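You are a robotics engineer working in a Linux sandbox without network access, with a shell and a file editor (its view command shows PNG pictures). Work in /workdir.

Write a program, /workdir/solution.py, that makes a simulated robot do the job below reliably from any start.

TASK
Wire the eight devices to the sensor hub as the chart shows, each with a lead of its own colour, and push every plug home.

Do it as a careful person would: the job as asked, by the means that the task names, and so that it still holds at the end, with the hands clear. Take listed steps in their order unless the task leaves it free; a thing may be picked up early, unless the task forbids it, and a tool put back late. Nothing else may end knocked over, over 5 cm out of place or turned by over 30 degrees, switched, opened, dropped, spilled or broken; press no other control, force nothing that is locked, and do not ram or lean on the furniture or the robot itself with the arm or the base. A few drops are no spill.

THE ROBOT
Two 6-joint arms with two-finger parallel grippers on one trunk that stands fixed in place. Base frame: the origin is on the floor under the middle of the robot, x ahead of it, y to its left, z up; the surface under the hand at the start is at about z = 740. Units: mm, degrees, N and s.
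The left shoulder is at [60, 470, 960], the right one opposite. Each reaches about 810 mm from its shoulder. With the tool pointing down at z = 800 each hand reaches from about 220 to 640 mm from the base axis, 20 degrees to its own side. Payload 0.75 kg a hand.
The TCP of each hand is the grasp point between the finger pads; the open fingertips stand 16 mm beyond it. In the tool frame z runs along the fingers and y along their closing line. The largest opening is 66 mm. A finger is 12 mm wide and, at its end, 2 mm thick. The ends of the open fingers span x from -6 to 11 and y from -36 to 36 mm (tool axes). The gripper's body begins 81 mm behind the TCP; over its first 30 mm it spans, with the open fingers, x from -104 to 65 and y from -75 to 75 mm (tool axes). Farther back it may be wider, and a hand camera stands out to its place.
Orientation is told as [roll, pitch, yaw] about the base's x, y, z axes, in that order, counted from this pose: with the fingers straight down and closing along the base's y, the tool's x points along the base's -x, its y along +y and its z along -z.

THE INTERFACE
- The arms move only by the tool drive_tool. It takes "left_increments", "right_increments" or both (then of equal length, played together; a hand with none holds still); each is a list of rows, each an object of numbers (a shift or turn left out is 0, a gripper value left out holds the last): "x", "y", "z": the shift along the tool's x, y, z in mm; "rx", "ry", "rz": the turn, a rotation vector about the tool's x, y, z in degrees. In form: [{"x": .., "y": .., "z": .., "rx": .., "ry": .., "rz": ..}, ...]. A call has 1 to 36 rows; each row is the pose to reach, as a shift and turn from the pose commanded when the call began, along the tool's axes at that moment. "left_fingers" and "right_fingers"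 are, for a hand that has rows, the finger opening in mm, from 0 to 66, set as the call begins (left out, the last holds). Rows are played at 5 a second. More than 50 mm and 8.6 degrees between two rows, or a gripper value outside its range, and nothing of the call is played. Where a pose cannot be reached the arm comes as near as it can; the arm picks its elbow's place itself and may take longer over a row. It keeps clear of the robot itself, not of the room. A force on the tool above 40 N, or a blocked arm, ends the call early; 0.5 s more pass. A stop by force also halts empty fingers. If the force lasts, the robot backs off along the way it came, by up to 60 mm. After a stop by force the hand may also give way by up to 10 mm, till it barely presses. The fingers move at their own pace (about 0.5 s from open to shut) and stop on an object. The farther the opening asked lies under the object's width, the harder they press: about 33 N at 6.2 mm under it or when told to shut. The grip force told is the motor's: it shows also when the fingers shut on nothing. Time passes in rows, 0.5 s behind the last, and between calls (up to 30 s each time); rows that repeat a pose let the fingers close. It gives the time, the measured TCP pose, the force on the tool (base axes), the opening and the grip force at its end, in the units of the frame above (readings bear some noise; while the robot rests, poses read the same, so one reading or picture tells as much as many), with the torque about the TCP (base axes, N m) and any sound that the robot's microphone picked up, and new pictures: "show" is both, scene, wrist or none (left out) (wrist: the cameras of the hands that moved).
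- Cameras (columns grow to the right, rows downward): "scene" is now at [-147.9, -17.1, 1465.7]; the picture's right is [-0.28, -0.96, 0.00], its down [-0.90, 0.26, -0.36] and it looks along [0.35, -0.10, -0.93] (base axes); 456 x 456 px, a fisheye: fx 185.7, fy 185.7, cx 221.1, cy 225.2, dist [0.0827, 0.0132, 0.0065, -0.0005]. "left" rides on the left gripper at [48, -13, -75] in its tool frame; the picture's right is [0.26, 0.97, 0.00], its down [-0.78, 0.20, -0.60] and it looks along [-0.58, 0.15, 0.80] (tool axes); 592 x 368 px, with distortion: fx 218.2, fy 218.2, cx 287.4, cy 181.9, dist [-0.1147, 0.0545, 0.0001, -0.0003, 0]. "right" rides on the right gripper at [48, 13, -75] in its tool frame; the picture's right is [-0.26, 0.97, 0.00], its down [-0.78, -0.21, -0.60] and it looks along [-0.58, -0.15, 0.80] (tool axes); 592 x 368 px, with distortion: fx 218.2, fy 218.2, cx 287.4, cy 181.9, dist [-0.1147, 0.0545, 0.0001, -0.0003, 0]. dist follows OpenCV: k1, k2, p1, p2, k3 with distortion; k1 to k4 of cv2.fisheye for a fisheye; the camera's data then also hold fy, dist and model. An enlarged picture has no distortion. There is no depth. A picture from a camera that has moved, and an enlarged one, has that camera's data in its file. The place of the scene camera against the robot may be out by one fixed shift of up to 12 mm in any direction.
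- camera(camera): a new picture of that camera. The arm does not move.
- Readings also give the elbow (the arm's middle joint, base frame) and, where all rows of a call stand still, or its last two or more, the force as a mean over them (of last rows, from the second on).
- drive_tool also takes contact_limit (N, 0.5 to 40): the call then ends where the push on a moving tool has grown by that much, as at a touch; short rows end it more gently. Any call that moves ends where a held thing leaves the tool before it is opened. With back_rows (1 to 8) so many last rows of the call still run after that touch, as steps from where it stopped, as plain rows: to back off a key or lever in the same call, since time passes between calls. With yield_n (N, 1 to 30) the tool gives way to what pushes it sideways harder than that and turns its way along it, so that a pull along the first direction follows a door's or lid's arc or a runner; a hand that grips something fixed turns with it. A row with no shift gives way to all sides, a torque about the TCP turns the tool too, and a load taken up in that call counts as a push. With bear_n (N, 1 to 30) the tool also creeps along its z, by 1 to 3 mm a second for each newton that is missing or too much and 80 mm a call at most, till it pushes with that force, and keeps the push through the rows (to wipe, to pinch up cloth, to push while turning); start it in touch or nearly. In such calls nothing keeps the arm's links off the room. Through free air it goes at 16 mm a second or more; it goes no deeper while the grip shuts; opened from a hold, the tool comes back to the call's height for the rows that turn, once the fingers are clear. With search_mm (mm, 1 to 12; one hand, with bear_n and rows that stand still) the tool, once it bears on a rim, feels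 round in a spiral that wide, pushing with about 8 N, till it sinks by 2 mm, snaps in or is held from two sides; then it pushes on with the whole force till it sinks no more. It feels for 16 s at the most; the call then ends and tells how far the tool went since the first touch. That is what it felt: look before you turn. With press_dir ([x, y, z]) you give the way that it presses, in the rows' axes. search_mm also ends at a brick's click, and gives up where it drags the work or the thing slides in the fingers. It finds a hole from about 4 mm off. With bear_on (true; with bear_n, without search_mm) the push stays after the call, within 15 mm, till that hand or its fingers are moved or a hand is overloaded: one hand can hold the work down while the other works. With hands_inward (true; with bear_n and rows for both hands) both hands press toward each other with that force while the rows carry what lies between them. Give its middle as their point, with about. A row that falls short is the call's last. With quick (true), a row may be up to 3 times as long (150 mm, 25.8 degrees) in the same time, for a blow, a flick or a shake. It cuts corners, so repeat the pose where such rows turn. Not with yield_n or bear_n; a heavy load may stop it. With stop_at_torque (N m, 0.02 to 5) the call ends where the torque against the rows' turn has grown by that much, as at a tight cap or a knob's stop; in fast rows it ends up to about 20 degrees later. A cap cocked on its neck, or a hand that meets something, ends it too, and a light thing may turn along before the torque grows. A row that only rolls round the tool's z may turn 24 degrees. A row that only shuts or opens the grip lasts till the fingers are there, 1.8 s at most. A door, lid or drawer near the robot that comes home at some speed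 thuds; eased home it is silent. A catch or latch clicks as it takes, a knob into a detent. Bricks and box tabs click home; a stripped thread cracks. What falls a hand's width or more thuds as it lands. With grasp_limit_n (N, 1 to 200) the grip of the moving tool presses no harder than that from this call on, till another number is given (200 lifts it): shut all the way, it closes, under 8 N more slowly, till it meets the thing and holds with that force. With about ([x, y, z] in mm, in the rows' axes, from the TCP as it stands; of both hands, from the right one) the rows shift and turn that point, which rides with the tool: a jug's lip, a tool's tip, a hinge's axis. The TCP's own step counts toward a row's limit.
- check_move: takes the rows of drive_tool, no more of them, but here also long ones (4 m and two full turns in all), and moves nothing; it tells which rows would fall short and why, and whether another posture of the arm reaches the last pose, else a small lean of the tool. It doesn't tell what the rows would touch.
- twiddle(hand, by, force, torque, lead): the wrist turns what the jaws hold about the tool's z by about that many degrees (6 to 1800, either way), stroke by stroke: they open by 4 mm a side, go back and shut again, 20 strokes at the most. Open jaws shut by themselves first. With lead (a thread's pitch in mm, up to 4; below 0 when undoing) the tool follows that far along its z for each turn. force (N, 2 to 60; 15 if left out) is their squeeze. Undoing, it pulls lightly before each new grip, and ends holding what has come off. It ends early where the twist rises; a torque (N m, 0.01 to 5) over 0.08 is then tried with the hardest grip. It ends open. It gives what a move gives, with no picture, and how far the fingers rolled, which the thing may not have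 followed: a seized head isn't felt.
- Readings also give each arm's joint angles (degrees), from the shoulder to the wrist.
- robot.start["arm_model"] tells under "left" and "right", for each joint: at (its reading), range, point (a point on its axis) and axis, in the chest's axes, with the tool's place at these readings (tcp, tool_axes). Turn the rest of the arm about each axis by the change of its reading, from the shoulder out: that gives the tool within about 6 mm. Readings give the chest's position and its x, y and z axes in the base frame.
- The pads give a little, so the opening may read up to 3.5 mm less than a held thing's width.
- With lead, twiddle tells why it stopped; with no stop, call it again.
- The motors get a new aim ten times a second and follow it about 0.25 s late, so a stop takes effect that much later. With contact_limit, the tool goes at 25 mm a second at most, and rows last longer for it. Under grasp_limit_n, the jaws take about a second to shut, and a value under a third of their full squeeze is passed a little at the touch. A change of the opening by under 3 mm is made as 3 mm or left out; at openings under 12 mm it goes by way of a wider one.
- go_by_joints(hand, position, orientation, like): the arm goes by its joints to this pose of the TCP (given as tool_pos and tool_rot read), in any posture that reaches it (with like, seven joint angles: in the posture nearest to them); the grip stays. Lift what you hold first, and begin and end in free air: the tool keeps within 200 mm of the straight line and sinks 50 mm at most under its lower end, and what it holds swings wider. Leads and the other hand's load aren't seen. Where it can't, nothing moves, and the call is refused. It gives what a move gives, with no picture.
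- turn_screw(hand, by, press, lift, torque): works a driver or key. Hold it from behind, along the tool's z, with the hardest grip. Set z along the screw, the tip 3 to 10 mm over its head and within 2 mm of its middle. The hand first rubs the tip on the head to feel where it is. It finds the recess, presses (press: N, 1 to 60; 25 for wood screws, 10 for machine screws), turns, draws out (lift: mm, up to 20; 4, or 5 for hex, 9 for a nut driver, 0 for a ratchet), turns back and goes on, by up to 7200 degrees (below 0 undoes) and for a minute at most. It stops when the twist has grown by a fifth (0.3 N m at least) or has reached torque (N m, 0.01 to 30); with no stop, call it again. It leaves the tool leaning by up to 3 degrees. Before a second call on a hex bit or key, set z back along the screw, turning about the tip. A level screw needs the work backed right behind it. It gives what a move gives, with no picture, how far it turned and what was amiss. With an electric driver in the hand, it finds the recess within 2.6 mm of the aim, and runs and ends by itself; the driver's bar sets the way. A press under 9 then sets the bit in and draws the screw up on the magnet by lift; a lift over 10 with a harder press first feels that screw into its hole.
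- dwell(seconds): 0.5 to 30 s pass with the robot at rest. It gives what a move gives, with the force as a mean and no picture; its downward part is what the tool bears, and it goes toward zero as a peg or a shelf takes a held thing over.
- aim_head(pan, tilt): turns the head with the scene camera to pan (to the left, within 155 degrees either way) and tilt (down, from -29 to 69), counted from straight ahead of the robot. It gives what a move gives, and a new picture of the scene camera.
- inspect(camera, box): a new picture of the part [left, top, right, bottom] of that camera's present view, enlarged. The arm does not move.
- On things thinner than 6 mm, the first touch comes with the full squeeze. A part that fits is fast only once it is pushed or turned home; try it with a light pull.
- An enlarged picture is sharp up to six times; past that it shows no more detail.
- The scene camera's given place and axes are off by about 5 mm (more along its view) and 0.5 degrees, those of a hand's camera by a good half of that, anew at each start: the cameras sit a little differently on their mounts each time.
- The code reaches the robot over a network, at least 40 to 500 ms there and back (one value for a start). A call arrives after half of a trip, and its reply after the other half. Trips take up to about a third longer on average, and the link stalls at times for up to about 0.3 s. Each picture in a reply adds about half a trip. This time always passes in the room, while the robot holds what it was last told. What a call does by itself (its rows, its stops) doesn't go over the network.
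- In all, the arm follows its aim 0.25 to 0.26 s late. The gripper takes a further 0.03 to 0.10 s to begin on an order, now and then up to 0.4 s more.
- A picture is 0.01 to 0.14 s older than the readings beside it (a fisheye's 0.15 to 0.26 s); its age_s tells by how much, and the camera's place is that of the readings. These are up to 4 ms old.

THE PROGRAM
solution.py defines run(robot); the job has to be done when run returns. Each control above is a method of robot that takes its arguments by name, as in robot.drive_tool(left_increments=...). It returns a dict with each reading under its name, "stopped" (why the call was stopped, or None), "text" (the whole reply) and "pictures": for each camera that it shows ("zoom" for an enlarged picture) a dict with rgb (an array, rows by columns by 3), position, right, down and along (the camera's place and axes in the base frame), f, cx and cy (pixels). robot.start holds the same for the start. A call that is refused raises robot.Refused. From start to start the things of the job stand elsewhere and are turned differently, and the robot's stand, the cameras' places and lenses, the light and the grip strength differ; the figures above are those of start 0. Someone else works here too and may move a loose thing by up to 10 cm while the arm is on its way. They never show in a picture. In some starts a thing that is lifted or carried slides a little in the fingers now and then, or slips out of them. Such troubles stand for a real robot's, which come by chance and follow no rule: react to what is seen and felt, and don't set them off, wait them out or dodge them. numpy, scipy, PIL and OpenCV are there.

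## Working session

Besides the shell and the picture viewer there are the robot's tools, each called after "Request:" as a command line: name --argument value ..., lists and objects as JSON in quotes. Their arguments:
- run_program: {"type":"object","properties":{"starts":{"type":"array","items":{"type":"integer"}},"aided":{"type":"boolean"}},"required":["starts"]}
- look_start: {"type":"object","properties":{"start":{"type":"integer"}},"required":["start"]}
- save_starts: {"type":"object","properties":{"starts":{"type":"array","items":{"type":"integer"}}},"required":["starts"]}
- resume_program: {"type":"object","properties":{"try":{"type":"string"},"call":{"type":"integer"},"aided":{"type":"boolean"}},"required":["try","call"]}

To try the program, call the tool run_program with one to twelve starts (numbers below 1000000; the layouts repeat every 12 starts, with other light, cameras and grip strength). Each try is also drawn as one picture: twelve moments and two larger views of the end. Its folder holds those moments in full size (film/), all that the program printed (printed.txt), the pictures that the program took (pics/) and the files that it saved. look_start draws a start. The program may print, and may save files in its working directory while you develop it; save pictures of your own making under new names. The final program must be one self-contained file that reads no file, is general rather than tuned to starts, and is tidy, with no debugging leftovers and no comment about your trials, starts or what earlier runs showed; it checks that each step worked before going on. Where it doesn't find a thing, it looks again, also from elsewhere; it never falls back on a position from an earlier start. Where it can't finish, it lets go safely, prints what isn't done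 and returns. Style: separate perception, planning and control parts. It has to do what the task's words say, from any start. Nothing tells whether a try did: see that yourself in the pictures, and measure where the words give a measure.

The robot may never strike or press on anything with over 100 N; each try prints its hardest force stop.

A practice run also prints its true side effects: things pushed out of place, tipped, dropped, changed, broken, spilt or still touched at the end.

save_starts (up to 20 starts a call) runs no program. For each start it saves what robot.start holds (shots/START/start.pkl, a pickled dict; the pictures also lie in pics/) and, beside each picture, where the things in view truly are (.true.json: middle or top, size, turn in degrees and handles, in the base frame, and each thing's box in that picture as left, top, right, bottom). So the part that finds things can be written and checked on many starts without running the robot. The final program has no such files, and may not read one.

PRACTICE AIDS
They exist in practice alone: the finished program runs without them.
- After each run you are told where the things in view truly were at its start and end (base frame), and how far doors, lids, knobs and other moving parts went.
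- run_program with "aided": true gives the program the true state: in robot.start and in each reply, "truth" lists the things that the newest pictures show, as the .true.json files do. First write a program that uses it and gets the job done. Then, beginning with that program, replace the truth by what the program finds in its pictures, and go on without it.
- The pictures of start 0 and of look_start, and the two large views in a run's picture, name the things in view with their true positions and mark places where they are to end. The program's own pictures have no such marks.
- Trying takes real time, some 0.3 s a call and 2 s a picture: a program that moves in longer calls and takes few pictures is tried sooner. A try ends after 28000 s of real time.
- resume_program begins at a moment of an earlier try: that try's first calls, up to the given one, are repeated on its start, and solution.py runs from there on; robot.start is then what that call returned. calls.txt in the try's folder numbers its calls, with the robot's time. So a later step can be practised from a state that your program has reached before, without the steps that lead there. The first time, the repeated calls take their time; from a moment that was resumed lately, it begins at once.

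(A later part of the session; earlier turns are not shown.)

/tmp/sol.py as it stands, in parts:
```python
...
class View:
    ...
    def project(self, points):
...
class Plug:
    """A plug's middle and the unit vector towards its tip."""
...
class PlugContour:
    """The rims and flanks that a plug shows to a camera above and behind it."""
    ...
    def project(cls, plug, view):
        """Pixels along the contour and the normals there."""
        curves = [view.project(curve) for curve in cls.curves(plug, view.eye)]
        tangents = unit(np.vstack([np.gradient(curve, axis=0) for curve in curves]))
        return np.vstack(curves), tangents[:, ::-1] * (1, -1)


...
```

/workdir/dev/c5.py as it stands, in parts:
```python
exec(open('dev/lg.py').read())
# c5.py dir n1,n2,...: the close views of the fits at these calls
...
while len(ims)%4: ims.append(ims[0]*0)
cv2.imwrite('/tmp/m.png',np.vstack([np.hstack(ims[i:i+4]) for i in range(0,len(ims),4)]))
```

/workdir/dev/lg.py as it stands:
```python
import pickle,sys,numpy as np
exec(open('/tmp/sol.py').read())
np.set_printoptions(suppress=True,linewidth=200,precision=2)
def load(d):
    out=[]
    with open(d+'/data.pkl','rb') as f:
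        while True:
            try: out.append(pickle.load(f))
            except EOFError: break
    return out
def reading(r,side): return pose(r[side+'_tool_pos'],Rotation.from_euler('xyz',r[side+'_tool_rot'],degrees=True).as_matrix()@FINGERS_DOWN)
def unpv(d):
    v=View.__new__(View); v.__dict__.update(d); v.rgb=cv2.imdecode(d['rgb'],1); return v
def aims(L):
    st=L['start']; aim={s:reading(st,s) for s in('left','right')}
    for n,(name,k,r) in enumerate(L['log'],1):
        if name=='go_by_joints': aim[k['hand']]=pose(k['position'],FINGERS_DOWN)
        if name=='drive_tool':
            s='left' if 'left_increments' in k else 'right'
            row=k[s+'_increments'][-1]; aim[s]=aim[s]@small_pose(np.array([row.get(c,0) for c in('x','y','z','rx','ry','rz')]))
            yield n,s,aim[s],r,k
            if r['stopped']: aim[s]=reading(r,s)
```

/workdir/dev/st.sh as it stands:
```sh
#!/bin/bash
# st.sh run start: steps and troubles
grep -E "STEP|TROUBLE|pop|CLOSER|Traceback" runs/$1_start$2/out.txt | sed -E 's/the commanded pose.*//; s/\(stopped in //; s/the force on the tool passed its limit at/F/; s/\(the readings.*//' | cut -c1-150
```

```bash
cd /workdir; dev/st.sh 018 29
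```

```text
48 67s STEP 8 right (-118,-361,7 h-19 s0.82) -> (-120,-376,7 h-17 s1.00) spot 0 lean 10 roll 0/0 hazard 0.0 cost 0.0
64 91s STEP 1 left (-108,356,7 h9 s0.85) -> (-100,372,7 h8 s1.00) spot 0 lean 10 roll 0/0 hazard 0.0 cost 0.0
80 116s STEP 1 left (-105,400,7 h9 s0.88) -> (-120,412,7 h16 s1.00) spot 0 lean 10 roll 0/0 hazard 0.0 cost 0.0
96 141s STEP 2 left (-46,280,7 h-0 s0.87) -> (-90,344,7 h21 s1.00) spot 0 lean 26 roll 0/0 hazard 0.0 cost 0.8
112 167s STEP 2 left (-56,238,7 h-1 s0.85) -> (-90,304,7 h26 s1.00) spot 0 lean 18 roll 0/0 hazard 0.0 cost 0.1
128 194s STEP 7 right (-63,-282,7 h1 s0.83) -> (-90,-344,7 h-18 s1.00) spot 0 lean 18 roll 0/0 hazard 0.0 cost 0.1
144 218s STEP 7 right (-66,-286,7 h-9 s0.85) -> (-90,-304,7 h-19 s1.00) spot 0 lean 18 roll 0/0 hazard 0.0 cost 0.1
160 245s STEP 3 left (-80,197,7 h-1 s0.85) -> (-90,272,7 h17 s1.00) spot 0 lean 10 roll 0/0 hazard 0.0 cost 0.0
176 272s STEP 3 left (-68,162,7 h-2 s0.81) -> (-90,236,7 h20 s1.00) spot 0 lean 18 roll 0/0 hazard 0.0 cost 0.1
192 299s STEP 6 right (-140,-178,7 h30 s0.87) -> (-80,-272,7 h-1 s1.00) spot 0 lean 10 roll 0/0 hazard 0.0 cost 0.0
208 325s STEP 4 left (-142,62,7 h19 s0.82) -> 195.0 spot 0 lean 25 roll 0/0 hazard 0.0 cost 0.0
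231 362s STEP 4 left (-126,8,7 h-58 s0.76) -> 126.0 spot 0 lean 25 roll 0/-8 hazard 0.0 cost 0.1
254 400s STEP 5 right (-94,-85,7 h-11 s0.76) -> -195.0 spot 0 lean 25 roll 0/0 hazard 0.0 cost 0.0
307 474s TROUBLE a plug does not go into its socket
317 487s STEP 5 right (-80,-85,7 h11 s0.80) -> -195.0 spot 0 lean 25 roll 0/0 hazard 0.0 cost 0.0
319 496s TROUBLE a plug is not where it was seen
326 503s STEP 5 right (-80,-85,7 h11 s0.72) -> -195.0 spot 0 lean 25 roll 0/0 hazard 2.0 cost 2.0
381 578s STEP 5 right (-72,-36,7 h42 s0.78) -> 54.0 spot 0 lean 25 roll 0/35 hazard 0.0 cost 2.7
412 627s TROUBLE the right arm was stopped row 3 (right hand): F 40 N 
414 629s TROUBLE the right arm was stopped row 3 (right hand): F 40 N 
422 638s STEP 7 right (-182,-274,7 h-99 s0.77) -> (-130,-340,7 h-35 s1.00) spot 0 lean 10 roll 0/0 hazard 0.0 cost 0.0
438 667s STEP 7 right (-123,20,7 h68 s0.66) -> (-80,-288,7 h-35 s1.00) spot 11 lean 18 roll 0/0 hazard 2.0 cost 3.3
454 696s STEP 5 right (-57,40,7 h19 s0.51) -> 54.0 spot 0 lean 32 roll 0/29 hazard 0.0 cost 3.3
456 705s TROUBLE a plug is not where it was seen
463 713s STEP 6 right (-104,-300,7 h-23 s0.73) -> -126.0 spot 0 lean 25 roll 0/0 hazard 4.0 cost 4.0
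487 750s STEP 7 right (-136,-254,7 h-89 s0.77) -> (-130,-340,7 h-35 s1.00) spot 0 lean 10 roll 0/0 hazard 0.0 cost 0.0
503 777s STEP 7 right (-132,-325,7 h-80 s0.78) -> (-130,-344,7 h-35 s1.00) spot 0 lean 10 roll 0/0 hazard 0.0 cost 0.0
519 804s STEP 7 right (-30,-232,7 h-38 s0.70) -> (-100,-304,7 h-35 s1.00) spot -55 lean 10 roll 0/0 hazard 8.0 cost 10.5
527 820s TROUBLE the right arm was stopped row 2 (right hand): F 40 N 
529 824s    ! ['heard: pop'] None
538 833s STEP 5 left (-98,202,7 h1 s0.53) -> (-130,-64,7 h-35 s1.00) spot 0 lean 26 roll 0/0 hazard 0.0 cost 0.8
540 841s TROUBLE a plug is not where it was seen
547 848s STEP 7 right (-180,-308,7 h-90 s0.79) -> (-130,-340,7 h-35 s1.00) spot 0 lean 10 roll 0/0 hazard 0.0 cost 0.0
563 876s STEP 5 right (-156,-154,7 h-170 s0.54) -> (-190,-124,7 h35 s1.00) spot -43 lean 10 roll 0/0 hazard 8.0 cost 10.2
571 902s TROUBLE the right arm was stopped row 9 (right hand): F 40 N 
572 903s    ! ['heard: pop'] None
582 918s STEP 6 right (-57,-229,7 h-20 s0.90) -> -265.0 spot 0 lean 25 roll 0/0 hazard 0.0 cost 0.0
606 954s STEP 6 right (-39,-118,7 h32 s0.73) -> (-80,-232,7 h-19 s1.00) spot -43 lean 10 roll 0/0 hazard 0.0 cost 2.2
622 981s STEP 6 right (-26,-236,7 h-1 s0.79) -> (-100,-196,7 h11 s1.00) spot -22 lean 26 roll 0/0 hazard 0.1 cost 2.4
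638 1007s STEP 6 right (-90,-160,7 h50 s0.78) -> -126.0 spot 0 lean 22 roll 0/0 hazard 0.8 cost 0.8
674 1062s TROUBLE the right arm was stopped row 3 (right hand): F 40 N 
685 1076s STEP 6 right (-38,-162,7 h-12 s0.83) -> -126.0 spot 0 lean 28 roll 0/0 hazard 0.0 cost 0.2
687 1084s TROUBLE a plug is not where it was seen
694 1091s STEP 6 right (-38,-162,7 h-12 s0.75) -> -126.0 spot 0 lean 28 roll 0/0 hazard 2.0 cost 2.2
696 1099s TROUBLE a plug is not where it was seen
703 1106s STEP 6 right (-38,-162,7 h-12 s0.67) -> (-230,-236,7 h-35 s1.00) spot -22 lean 18 roll 0/0 hazard 0.0 cost 1.7
719 1133s STEP 5 right (-58,46,7 h10 s0.45) -> (-120,-164,7 h-35 s1.00) spot -55 lean 18 roll 0/0 hazard 0.0 cost 2.8
725 1147s TROUBLE the fingers missed a plug
732 1155s STEP 5 right (-62,46,7 h10 s0.45) -> (-100,-164,7 h-35 s1.00) spot -71 lean 18 roll 0/0 hazard 0.0 cost 2.9
748 1184s STEP 6 right (-138,-220,7 h9 s0.74) -> (-170,-232,7 h35 s1.00) spot -22 lean 10 roll 0/0 hazard 0.0 cost 1.6
755 1200s TROUBLE the right arm was stopped row 5 (right hand): the held thing left the tool; 
763 1208s STEP 3 left (-87,234,7 h20 s0.92) -> -18.0 spot 0 lean 28 roll 0/-35 hazard 0.0 cost 3.9
788 1251s STEP 3 left (-84,248,7 h40 s0.89) -> 265.0 spot 0 lean 25 roll 0/0 hazard 0.0 cost 0.0
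811 1287s STEP 7 right (-76,-204,7 h30 s0.77) -> -54.0 spot 0 lean 22 roll 0/8 hazard 0.0 cost 0.5
813 1296s TROUBLE a plug is not where it was seen
820 1303s STEP 7 right (-76,-204,7 h30 s0.69) -> -54.0 spot 0 lean 22 roll 0/8 hazard 2.0 cost 2.5
822 1312s TROUBLE a plug is not where it was seen
829 1320s STEP 7 right (-76,-204,7 h30 s0.61) -> -54.0 spot 0 lean 22 roll 0/8 hazard 4.0 cost 4.5
831 1330s TROUBLE a plug is not where it was seen
838 1337s STEP 5 right (-98,-26,7 h81 s0.82) -> (-130,-184,7 h-30 s1.00) spot 0 lean 10 roll 0/0 hazard 0.0 cost 0.0
854 1368s STEP 5 right (-124,-181,7 h-32 s0.71) -> (-110,-168,7 h-35 s1.00) spot 0 lean 10 roll 0/0 hazard 4.0 cost 4.0
858 1380s TROUBLE the fingers landed on something
865 1387s STEP 5 right (-136,-194,7 h-36 s0.59) -> (-80,-148,7 h-35 s1.00) spot 0 lean 18 roll 0/0 hazard 4.0 cost 4.1
869 1398s TROUBLE the fingers landed on something
```

```bash
cd /workdir; awk '$1>=254 && $1<=422' runs/018_start29/out.txt | cut -c1-190 | grep -v "^[0-9]* [0-9]*s leads"
```

```text
254 400s STEP 5 right (-94,-85,7 h-11 s0.76) -> -195.0 spot 0 lean 25 roll 0/0 hazard 0.0 cost 0.0
255 409s     move [-125.22  -79.15   71.29] miss [-0.19 -0.82  1.05] F [-5.8 -6.1  1.2] trim [-0.06 -0.52 -0.23] j4 48
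256 409s   fit [-1.76 -0.25  0.27] [-0.63 -2.87 -0.4 ] z 7.7 score 0.77
257 411s     move [-111.04  -81.64   36.85] miss [0.32 0.15 0.62] F [-7.3 -6.5  2.4] trim [-0.07 -0.56 -0.25] j4 46
258 412s     move [-106.11  -82.85   25.98] miss [-0.58 -1.25 -1.13] F [-6.  -6.1  3.9] trim [-0.07 -0.56 -0.25] j4 45
259 413s     move [-102.83  -83.65   18.73] miss [ 1.01 -1.5  -2.58] F [-8.1 -8.1  5.6] trim [-0.07 -0.56 -0.25] j4 45
261 416s     move [-134.79  -75.85   89.28] miss [-0.58  0.84 -0.69] F [ 7.2  9.2 -4.9] trim [-0.07 -0.56 -0.25] j4 51
261 416s   width 13.3
262 420s     move [ -51.68 -195.     55.53] miss [-0.34 -0.4  -0.27] F [-8.8 -4.9  1.9] trim [-0.08 -0.57 -0.2 ] j4 29
263 420s   fit [-1.15 -0.22 -0.34] [-0.   -0.21 -0.17] z 41.9 score 0.50
263 420s   fit [5.91 0.31 1.23] [-0.33 -1.17  5.97] z 43.5 score 0.70
263 420s   hole [0.5  0.84] tip [-9.9   0.16  4.38]
264 422s     move [ -49.23 -194.29   56.55] miss [ 0.18 -0.03  0.69] F [-9.  -5.9  2.5] trim [-0.09 -0.64 -0.18] j4 36
265 423s     move [ -45.23 -194.29   56.55] miss [ 2.37 -1.24  0.41] F [-11.8  -6.2   3. ] trim [-0.28 -0.56 -0.37] j4 36
266 424s     move [ -42.73 -194.29   56.55] miss [ 4.77 -1.56  1.42] F [-15.1  -6.5   2.8] trim [-0.59 -0.44 -0.79] j4 37
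267 426s     press 9 tip [   1.45 -202.63   36.94] F [-28.2  -9.5   3.1] lead 38
269 429s     move [ -55.23 -194.29   56.55] miss [-4.81  2.06  0.89] F [-7.2 -5.4  0. ] trim [-0.23 -0.78 -0.31] j4 36
270 429s   fit [0.49 0.28 0.  ] [0.   0.2  0.31] z 42.0 score 0.70
270 429s   hole [0.98 0.99] tip [-9.71 -1.61  0.08]
271 430s     move [ -49.64 -194.2    56.76] miss [-1.66  0.64 -1.5 ] F [-10.   -5.8   1.6] trim [-0.11 -0.71 -0.22] j4 36
272 431s     move [ -45.64 -194.2    56.76] miss [ 1.44  0.23 -0.48] F [-11.2  -5.8   2.5] trim [-0.16 -0.55 -0.43] j4 37
273 433s     press 9 tip [  -3.55 -195.85   37.49] F [-24.5 -10.7   2.1] lead 39
275 436s     move [ -55.64 -194.2    56.76] miss [-0.24  0.83  0.46] F [-6.4 -4.6  1.8] trim [-0.1  -0.59 -0.44] j4 35
276 436s   fit [-0.91 -0.33 -0.25] [ 0.    0.2  -0.27] z 42.3 score 0.67
276 436s   hole [0.7  0.93] tip [-15.65  -0.19   0.21]
277 437s     move [ -48.8  -194.24   56.9 ] miss [ 0.09  0.8  -1.07] F [-10.3  -5.4   2.1] trim [-0.05 -0.43 -0.56] j4 36
278 438s     move [ -44.8  -194.24   56.9 ] miss [-0.02 -0.98 -0.13] F [-9.8 -5.9  2. ] trim [-0.11 -0.46 -0.49] j4 36
279 439s     move [ -42.3  -194.24   56.9 ] miss [ 2.18 -1.29  0.98] F [-12.5  -6.    2.9] trim [-0.29 -0.46 -0.63] j4 37
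280 442s     press 9 tip [   1.98 -191.66   42.48] F [-22.3  -7.1   5.1] lead 35
282 444s     move [ -54.8  -194.24   56.9 ] miss [-3.8   0.71 -0.38] F [-7.4 -5.   1.3] trim [-0.07 -0.65 -0.24] j4 36
283 444s   fit [0.02 0.1  0.3 ] [-0.01  0.26  1.27] z 43.6 score 0.72
283 444s   hole [0.71 0.82] tip [-11.16   0.11   2.29]
284 446s     move [ -48.51 -194.46   56.76] miss [-1.16  1.21 -1.33] F [-9.1 -5.2  2.7] trim [ 0.06 -0.55 -0.24] j4 37
285 446s     move [ -44.51 -194.46   56.76] miss [ 0.25 -0.28 -0.49] F [-10.9  -6.    1.6] trim [ 0.03 -0.49 -0.27] j4 38
286 449s     press 9 tip [   1.77 -191.64   42.61] F [-19.4  -4.4   3.6] lead 32
288 451s     move [ -54.51 -194.46   56.76] miss [ 1.17 -1.24  1.06] F [-8.1 -5.2  0.6] trim [-0.1  -0.57 -0.28] j4 37
289 451s   fit [-0.19 -0.16 -0.09] [0.   0.02 0.15] z 41.6 score 0.68
289 451s   hole [0.83 0.66] tip [-16.46   1.53  -0.54]
290 453s     move [ -48.29 -194.19   56.72] miss [ 0.68  0.26 -1.34] F [-10.   -6.    1.6] trim [-0.12 -0.37 -0.44] j4 38
291 454s     move [ -44.29 -194.19   56.72] miss [0.08 0.98 0.39] F [-10.   -4.9   1.9] trim [-0.06 -0.37 -0.5 ] j4 38
292 455s     move [ -41.79 -194.19   56.72] miss [1.89 0.26 1.41] F [-13.1  -6.2   2.7] trim [-0.12 -0.37 -0.69] j4 39
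293 457s     press 9 tip [   1.67 -190.63   41.54] F [-26.1  -7.5   4.8] lead 35
295 460s     move [ -54.29 -194.19   56.72] miss [-0.32 -1.33  2.33] F [-4.  -2.   0.7] trim [-0.19 -0.69 -0.46] j4 37
296 460s   fit [0.11 0.23 0.26] [-0.01 -0.14  0.95] z 40.6 score 0.67
296 460s   hole [0.89 0.67] tip [-14.58   2.47  -0.99]
297 461s     move [ -48.18 -194.29   56.66] miss [-0.43 -0.59 -2.01] F [-10.4  -5.1   2. ] trim [-0.22 -0.53 -0.45] j4 39
298 462s     move [ -44.18 -194.29   56.66] miss [-0.24 -1.08 -0.48] F [-10.   -6.    1.2] trim [-0.28 -0.54 -0.37] j4 39
299 463s     move [ -41.68 -194.29   56.66] miss [ 1.16 -0.87  0.42] F [-9.6 -3.9  1.7] trim [-0.38 -0.54 -0.44] j4 39
300 465s     press 9 tip [   4.61 -194.47   42.51] F [-19.6  -4.6   1.7] lead 33
301 467s     press 14 tip [   5.92 -194.76   42.52] F [-21.9  -2.7   0.7] lead 43
302 468s     press 17.5 tip [   7.32 -194.97   42.41] F [-30.9  -5.7   1.2] lead 51
303 469s     press 20 tip [   7.78 -195.11   42.32] F [-33.3  -6.6   2.5] lead 57
304 470s     press 22.5 tip [   8.25 -194.77   42.34] F [-31.1  -3.3   1.2] lead 63
305 472s     press 25 tip [   8.75 -194.91   42.24] F [-37.9  -6.1   2.3] lead 68
307 474s     move [ -54.18 -194.29   56.66] miss [-3.11  2.    1.87] F [-2.9 -2.5  1.4] trim [-0.11 -0.87 -0.11] j4 38
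307 474s TROUBLE a plug does not go into its socket
309 479s     move [-107.75  -82.45   29.6 ] miss [ 0.09 -0.08 -1.92] F [-7.6 -9.4  4.8] trim [-0.12 -0.67 -0.22] j4 45
310 480s     move [-102.83  -83.65   20.23] miss [ 1.22 -0.41 -1.98] F [-7.1 -8.1  5.4] trim [-0.12 -0.67 -0.22] j4 45
313 484s     move [-132.67  -75.95   86.17] miss [ 0.54  0.32 -1.9 ] F [ 3.4  5.1 -4.2] trim [-0.12 -0.67 -0.22] j4 52
317 487s STEP 5 right (-80,-85,7 h11 s0.80) -> -195.0 spot 0 lean 25 roll 0/0 hazard 0.0 cost 0.0
318 496s     move [-110.15  -91.21   71.29] miss [ 2.08 -0.04 -0.76] F [-6.7 -8.   1.9] trim [-0.25 -0.47 -0.46] j4 34
319 496s   fit [-3.    1.34 -0.18] [-0.53  2.37 -0.03] z 7.3 score 0.55
319 496s TROUBLE a plug is not where it was seen
322 500s     move [-141.    -97.56  135.6 ] miss [-0.31  0.14 -1.59] F [ 6.7 10.1 -4.1] trim [-0.25 -0.47 -0.46] j4 41
326 503s STEP 5 right (-80,-85,7 h11 s0.72) -> -195.0 spot 0 lean 25 roll 0/0 hazard 2.0 cost 2.0
327 512s     move [-110.15  -91.2    71.29] miss [-0.54 -0.03 -1.26] F [-6.5 -7.5  2.3] trim [-0.21 -0.37 -0.45] j4 34
328 512s   fit [-3.03  1.22 -0.27] [-0.55  2.43  0.01] z 7.2 score 0.59
329 514s     move [-97.29 -87.44  36.85] miss [ 0.68 -0.18  1.04] F [-8.2 -6.1  3.8] trim [-0.26 -0.45 -0.45] j4 30
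330 515s     move [-92.37 -86.22  25.98] miss [ 0.47 -0.27  0.29] F [-7.5 -6.5  4.6] trim [-0.26 -0.45 -0.45] j4 30
331 516s     move [-89.09 -85.4   18.73] miss [ 0.23 -1.5  -2.63] F [-8.9 -7.6  6.5] trim [-0.26 -0.45 -0.45] j4 29
333 519s     move [-121.02  -93.32   89.28] miss [-2.6  -0.09 -1.29] F [ 8.1  8.2 -5.5] trim [-0.26 -0.45 -0.45] j4 35
333 519s   width 13.3
334 522s     move [ -50.12 -195.     56.17] miss [-1.38  0.76 -0.6 ] F [-9.4 -6.   1.8] trim [-0.15 -0.45 -0.37] j4 30
335 522s   fit [-0.3  -0.34 -0.84] [-0.03 -0.27 -2.02] z 41.8 score 0.50
335 522s   fit [6.35 0.35 1.28] [-0.29 -0.38  5.65] z 43.9 score 0.71
335 522s   hole [0.61 0.95] tip [-8.38 -0.73  4.65]
336 524s     move [ -48.14 -194.61   57.07] miss [-0.71  1.14  0.05] F [-9.8 -5.   1.5] trim [-0.04 -0.46 -0.36] j4 36
337 525s     move [ -44.14 -194.61   57.07] miss [ 1.06 -0.26 -0.15] F [-10.4  -6.    2. ] trim [-0.1  -0.38 -0.48] j4 37
338 528s     press 9 tip [   2.87 -197.1    39.61] F [-20.9  -6.4   2.9] lead 32
340 530s     move [ -54.14 -194.61   57.07] miss [-1.05  0.05  2.07] F [-0.7  0.9  0.8] trim [-0.05 -0.67 -0.26] j4 35
341 530s   fit [-0.79 -0.47 -0.06] [-0.   -0.17  0.21] z 40.8 score 0.67
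341 530s   hole [0.7  0.78] tip [-14.73   0.09  -1.07]
342 532s     move [ -47.29 -193.97   57.01] miss [ 1.18 -1.03 -1.15] F [-10.7  -4.2   2.1] trim [-0.17 -0.51 -0.38] j4 36
343 533s     move [ -43.29 -193.97   57.01] miss [-0.22 -0.31 -0.72] F [-9.6 -4.8  1.9] trim [-0.18 -0.46 -0.37] j4 37
344 534s     move [ -40.79 -193.97   57.01] miss [ 0.88 -0.6   0.6 ] F [-10.2  -5.2   1.6] trim [-0.26 -0.49 -0.41] j4 37
345 536s     press 9 tip [   2.22 -191.96   42.26] F [-24.9  -6.5   3.9] lead 34
347 538s     move [ -53.29 -193.97   57.01] miss [-0.8  -1.74  1.44] F [-6.7 -2.9  0.4] trim [-0.34 -0.76 -0.13] j4 36
348 538s   fit [-0.2   0.31 -0.19] [0.   0.14 0.3 ] z 41.1 score 0.67
348 538s   hole [0.81 0.61] tip [-14.42   2.73  -0.76]
349 540s     move [ -47.02 -194.23   57.08] miss [-0.36  0.49 -0.1 ] F [-10.5  -4.9   2.7] trim [-0.29 -0.76 -0.12] j4 36
350 541s     move [ -43.02 -194.23   57.08] miss [ 1.33 -0.71 -0.67] F [-9.9 -4.3  1.2] trim [-0.4  -0.62 -0.27] j4 37
351 542s     move [ -40.52 -194.23   57.08] miss [ 0.02 -0.8   0.05] F [-10.8  -5.    1.1] trim [-0.45 -0.66 -0.21] j4 37
352 544s     press 9 tip [   3.86 -194.92   42.32] F [-17.6  -3.8   1.4] lead 33
353 545s     press 14 tip [   4.76 -194.96   42.31] F [-21.7  -3.9  -0.4] lead 43
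355 548s     move [ -53.02 -194.23   57.08] miss [0.29 2.46 0.99] F [-5.8 -2.4  0.3] trim [-0.3  -0.64 -0.37] j4 36
356 548s   fit [ 0.31  0.01 -0.03] [-0.03 -0.05 -1.78] z 41.6 score 0.65
356 548s   hole [0.67 0.76] tip [-15.04  -2.05  -1.38]
357 549s     move [ -47.78 -193.97   57.31] miss [ 0.82  0.04 -0.84] F [-8.1 -5.1  2.6] trim [-0.34 -0.5  -0.51] j4 35
358 550s     move [ -43.78 -193.97   57.31] miss [-1.39  0.48 -0.81] F [-8.8 -6.   1.9] trim [-0.24 -0.49 -0.41] j4 35
359 552s     move [ -41.28 -193.97   57.31] miss [0.53 0.59 0.11] F [-9.1 -5.2  2.1] trim [-0.23 -0.44 -0.51] j4 35
360 554s     press 9 tip [   2.53 -192.39   42.53] F [-23.   -6.2   3.9] lead 34
362 556s     move [ -53.78 -193.97   57.31] miss [ 0.14 -1.84  1.95] F [-6.9 -4.   0.6] trim [-0.36 -0.71 -0.32] j4 34
363 556s   fit [-0.38  0.19 -0.07] [ 0.    0.08 -0.23] z 41.1 score 0.67
363 556s   hole [0.57 0.72] tip [-15.53   2.99  -1.03]
364 558s     move [ -47.46 -194.5    57.3 ] miss [ 0.06 -0.06 -1.44] F [-9.4 -5.8  2.1] trim [-0.36 -0.56 -0.38] j4 35
365 559s     move [ -43.46 -194.5    57.3 ] miss [ 0.25 -0.04 -1.22] F [-10.1  -5.7   2.6] trim [-0.38 -0.42 -0.47] j4 35
366 560s     move [ -40.96 -194.5    57.3 ] miss [ 0.15  0.37 -0.29] F [-10.2  -5.5   1.8] trim [-0.36 -0.36 -0.52] j4 35
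367 562s     press 9 tip [   4.77 -194.33   42.14] F [-15.9  -4.    0.7] lead 32
368 563s     press 14 tip [   6.98 -194.59   42.41] F [-17.   -1.1   1.5] lead 41
369 565s     press 17.5 tip [   8.35 -194.83   42.03] F [-29.7  -5.7   1.5] lead 50
370 566s     press 20 tip [   9.23 -195.     41.95] F [-33.6  -7.    3.4] lead 56
371 567s     press 22.5 tip [  10.33 -195.34   41.85] F [-27.6  -1.1   0.4] lead 61
372 568s     press 25 tip [  11.58 -195.33   41.89] F [-32.8  -3.8   1.4] lead 67
373 570s    ! ['heard: snap'] None
373 570s     press 27 tip [  13.09 -195.25   41.49] F [-37.9  -3.7   1.8] lead 71
377 576s     move [ -50.47 -198.43  120.9 ] miss [-1.5   1.81  0.82] F [ 8.6  6.6 -4.1] trim [-0.36 -0.36 -0.52] j4 43
377 576s SEATED
381 578s STEP 5 right (-72,-36,7 h42 s0.78) -> 54.0 spot 0 lean 25 roll 0/35 hazard 0.0 cost 2.7
382 587s     move [-95.28 -56.38  71.29] miss [-2.31  2.45  1.05] F [-9.4 -7.5  2.3] trim [-0.11 -0.45 -0.49] j4 30
383 587s   fit [-2.08  2.57  0.03] [-1.86  1.98 -0.  ] z 7.5 score 0.64
384 588s     move [-84.91 -43.61  36.85] miss [-0.91  2.28 -0.01] F [-9.4 -7.9  3.5] trim [ 0.05 -0.37 -0.64] j4 28
385 590s     move [-81.3  -40.05  25.98] miss [ 0.27 -0.55 -0.51] F [-7.  -6.1  3.3] trim [ 0.05 -0.37 -0.64] j4 27
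386 591s     move [-78.89 -37.67  18.73] miss [ 0.15 -0.82 -2.62] F [-8.2 -9.3  7.6] trim [ 0.05 -0.37 -0.64] j4 27
388 594s     move [-102.32  -60.77   89.28] miss [-0.15 -1.07 -0.19] F [ 8.9  8.  -5.8] trim [ 0.05 -0.37 -0.64] j4 30
388 594s   width 13.3
389 598s     move [-49.79  46.04  53.36] miss [ 2.11 -0.9   0.45] F [-11.4  -9.    3.3] trim [-0.08 -0.33 -0.76] j4 15
390 598s   fit [ 2.62 -0.04  1.09] [-0.01  0.73  0.05] z 42.6 score 0.54
390 598s   fit [10.14  0.39  0.6 ] [-0.3  -4.02  4.67] z 42.1 score 0.58
390 598s   hole [0.06 1.96] tip [-8.19 -0.51  2.27]
391 600s     move [-51.38  45.04  56.24] miss [-1.91  2.05  0.96] F [-10.5  -8.9   4.3] trim [ 0.09 -0.39 -0.76] j4 23
392 601s     move [-47.38  45.04  56.24] miss [ 0.91 -0.08  0.07] F [-11.1 -10.6   2.6] trim [ 0.05 -0.33 -0.86] j4 24
393 603s     press 9 tip [ 2.29 56.92 42.7 ] F [-24.7 -11.4   4.9] lead 58
395 606s     move [-57.38  45.04  56.24] miss [ 0.35 -1.16  3.15] F [-9.  -9.8  1.8] trim [-0.02 -0.68 -0.6 ] j4 22
396 606s   fit [ 0.64 -0.52  1.84] [-0.06 -1.1   2.68] z 42.8 score 0.69
396 606s   hole [0.34 0.74] tip [-14.77   0.25   1.89]
397 608s     move [-51.34  45.17  53.62] miss [-1.06 -0.18 -1.91] F [-11.3  -9.9   4.3] trim [ 0.02 -0.6  -0.53] j4 26
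398 609s     move [-47.34  45.17  53.62] miss [ 0.97 -0.83 -0.8 ] F [-11.8 -11.8   3.9] trim [-0.06 -0.53 -0.57] j4 27
399 610s     move [-44.84  45.17  53.62] miss [0.09 0.29 0.12] F [-11.3 -11.3   3. ] trim [-0.05 -0.51 -0.62] j4 28
400 612s     press 9 tip [ 2.92 53.54 42.  ] F [-23.7 -11.8   5.3] lead 57
402 615s     move [-57.34  45.17  53.62] miss [-0.91  0.01  2.97] F [-2.4 -1.5  1.3] trim [-0.01 -0.84 -0.37] j4 26
403 615s   fit [-0.41 -0.29  0.51] [-0.   -0.35  0.28] z 40.2 score 0.65
403 615s   hole [0.32 0.77] tip [-14.53  -0.31  -1.83]
404 616s     move [-50.82  45.63  53.67] miss [-0.24  0.2  -3.09] F [-11.  -10.7   3.8] trim [ 0.01 -0.56 -0.52] j4 28
405 617s     move [-46.82  45.63  53.67] miss [-0.11 -0.18 -0.76] F [-12.4 -10.3   2.9] trim [ 0.01 -0.52 -0.51] j4 28
406 618s     move [-44.32  45.63  53.67] miss [ 1.01 -0.9   0.05] F [-12.4 -10.7   2.6] trim [-0.08 -0.52 -0.51] j4 29
407 621s     press 9 tip [ 7.23 53.22 43.03] F [-21.   -8.4   2.7] lead 53
408 622s     press 14 tip [ 8.08 53.28 42.97] F [-29.3 -10.9   4.1] lead 80
409 623s     press 17.5 tip [ 8.66 53.74 42.81] F [-31.7 -13.7   3. ] lead 83
410 624s     press 20 tip [ 8.97 53.87 42.91] F [-30.5 -14.    4.2] lead 84
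411 626s     press 22.5 tip [ 9.01 54.22 43.26] F [-28.  -12.5   3.7] lead 83
412 627s    ! [] stopped in row 3 (right hand): the force on the tool passed its limit at 40 N (the readings are from after the stop); the commanded pose is now the measured one
412 627s TROUBLE the right arm was stopped (stopped in row 3 (right hand): the force on the tool passed its limit at 40 N (the readings are from after the stop); the commanded pose is now th
414 629s    ! [] stopped in row 3 (right hand): the force on the tool passed its limit at 40 N (the readings are from after the stop); the commanded pose is now the measured one
414 629s TROUBLE the right arm was stopped (stopped in row 3 (right hand): the force on the tool passed its limit at 40 N (the readings are from after the stop); the commanded pose is now th
417 634s     move [-57.54   4.54 118.53] miss [-10.64   1.7  -15.63] F [10.6 10.8 -3.8] trim [-0.08 -0.52 -0.51] j4 27
422 638s STEP 7 right (-182,-274,7 h-99 s0.77) -> (-130,-340,7 h-35 s1.00) spot 0 lean 10 roll 0/0 hazard 0.0 cost 0.0
```

```bash
cd /workdir; cat > dev/d1.py <<'EOF'
exec(open('dev/lg.py').read())
# d1.py dir n[:k],...: close views with result (red) and guess (green), larger
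E=load(sys.argv[1]); ims=[]
for a in sys.argv[2].split(','):
    n,*k=map(int,a.split(':')); k=k[0] if k else -1
    e=[e for e in E if e['tag']=='fit' and e['n']==n][k]; v=unpv(e['view']); im=np.clip(255*(v.rgb[...,::-1]/255.)**.7,0,255).astype(np.uint8).copy()
    for p in PlugContour.project(Plug(*e['result'][:2]),v)[0][::2]: cv2.circle(im,(int(p[0]),int(p[1])),1,(0,0,255),-1)
    f=500/max(im.shape); im=cv2.resize(im,None,fx=f,fy=f,interpolation=cv2.INTER_AREA); o=np.zeros((500,500,3),np.uint8); o[:im.shape[0],:im.shape[1]]=im
    cv2.putText(o,'%s s%.2f z%.0f'%(a,e['result'][2],e['result'][0][2]),(3,15),0,.5,(0,255,0)); ims.append(o)
while len(ims)%3: ims.append(ims[0]*0)
cv2.imwrite('/tmp/m.png',np.vstack([np.hstack(ims[i:i+3]) for i in range(0,len(ims),3)]))
EOF
python dev/d1.py runs/018_start29 256,263:0,263:1,319,390:0,390:1
```

```text
(no output)
```

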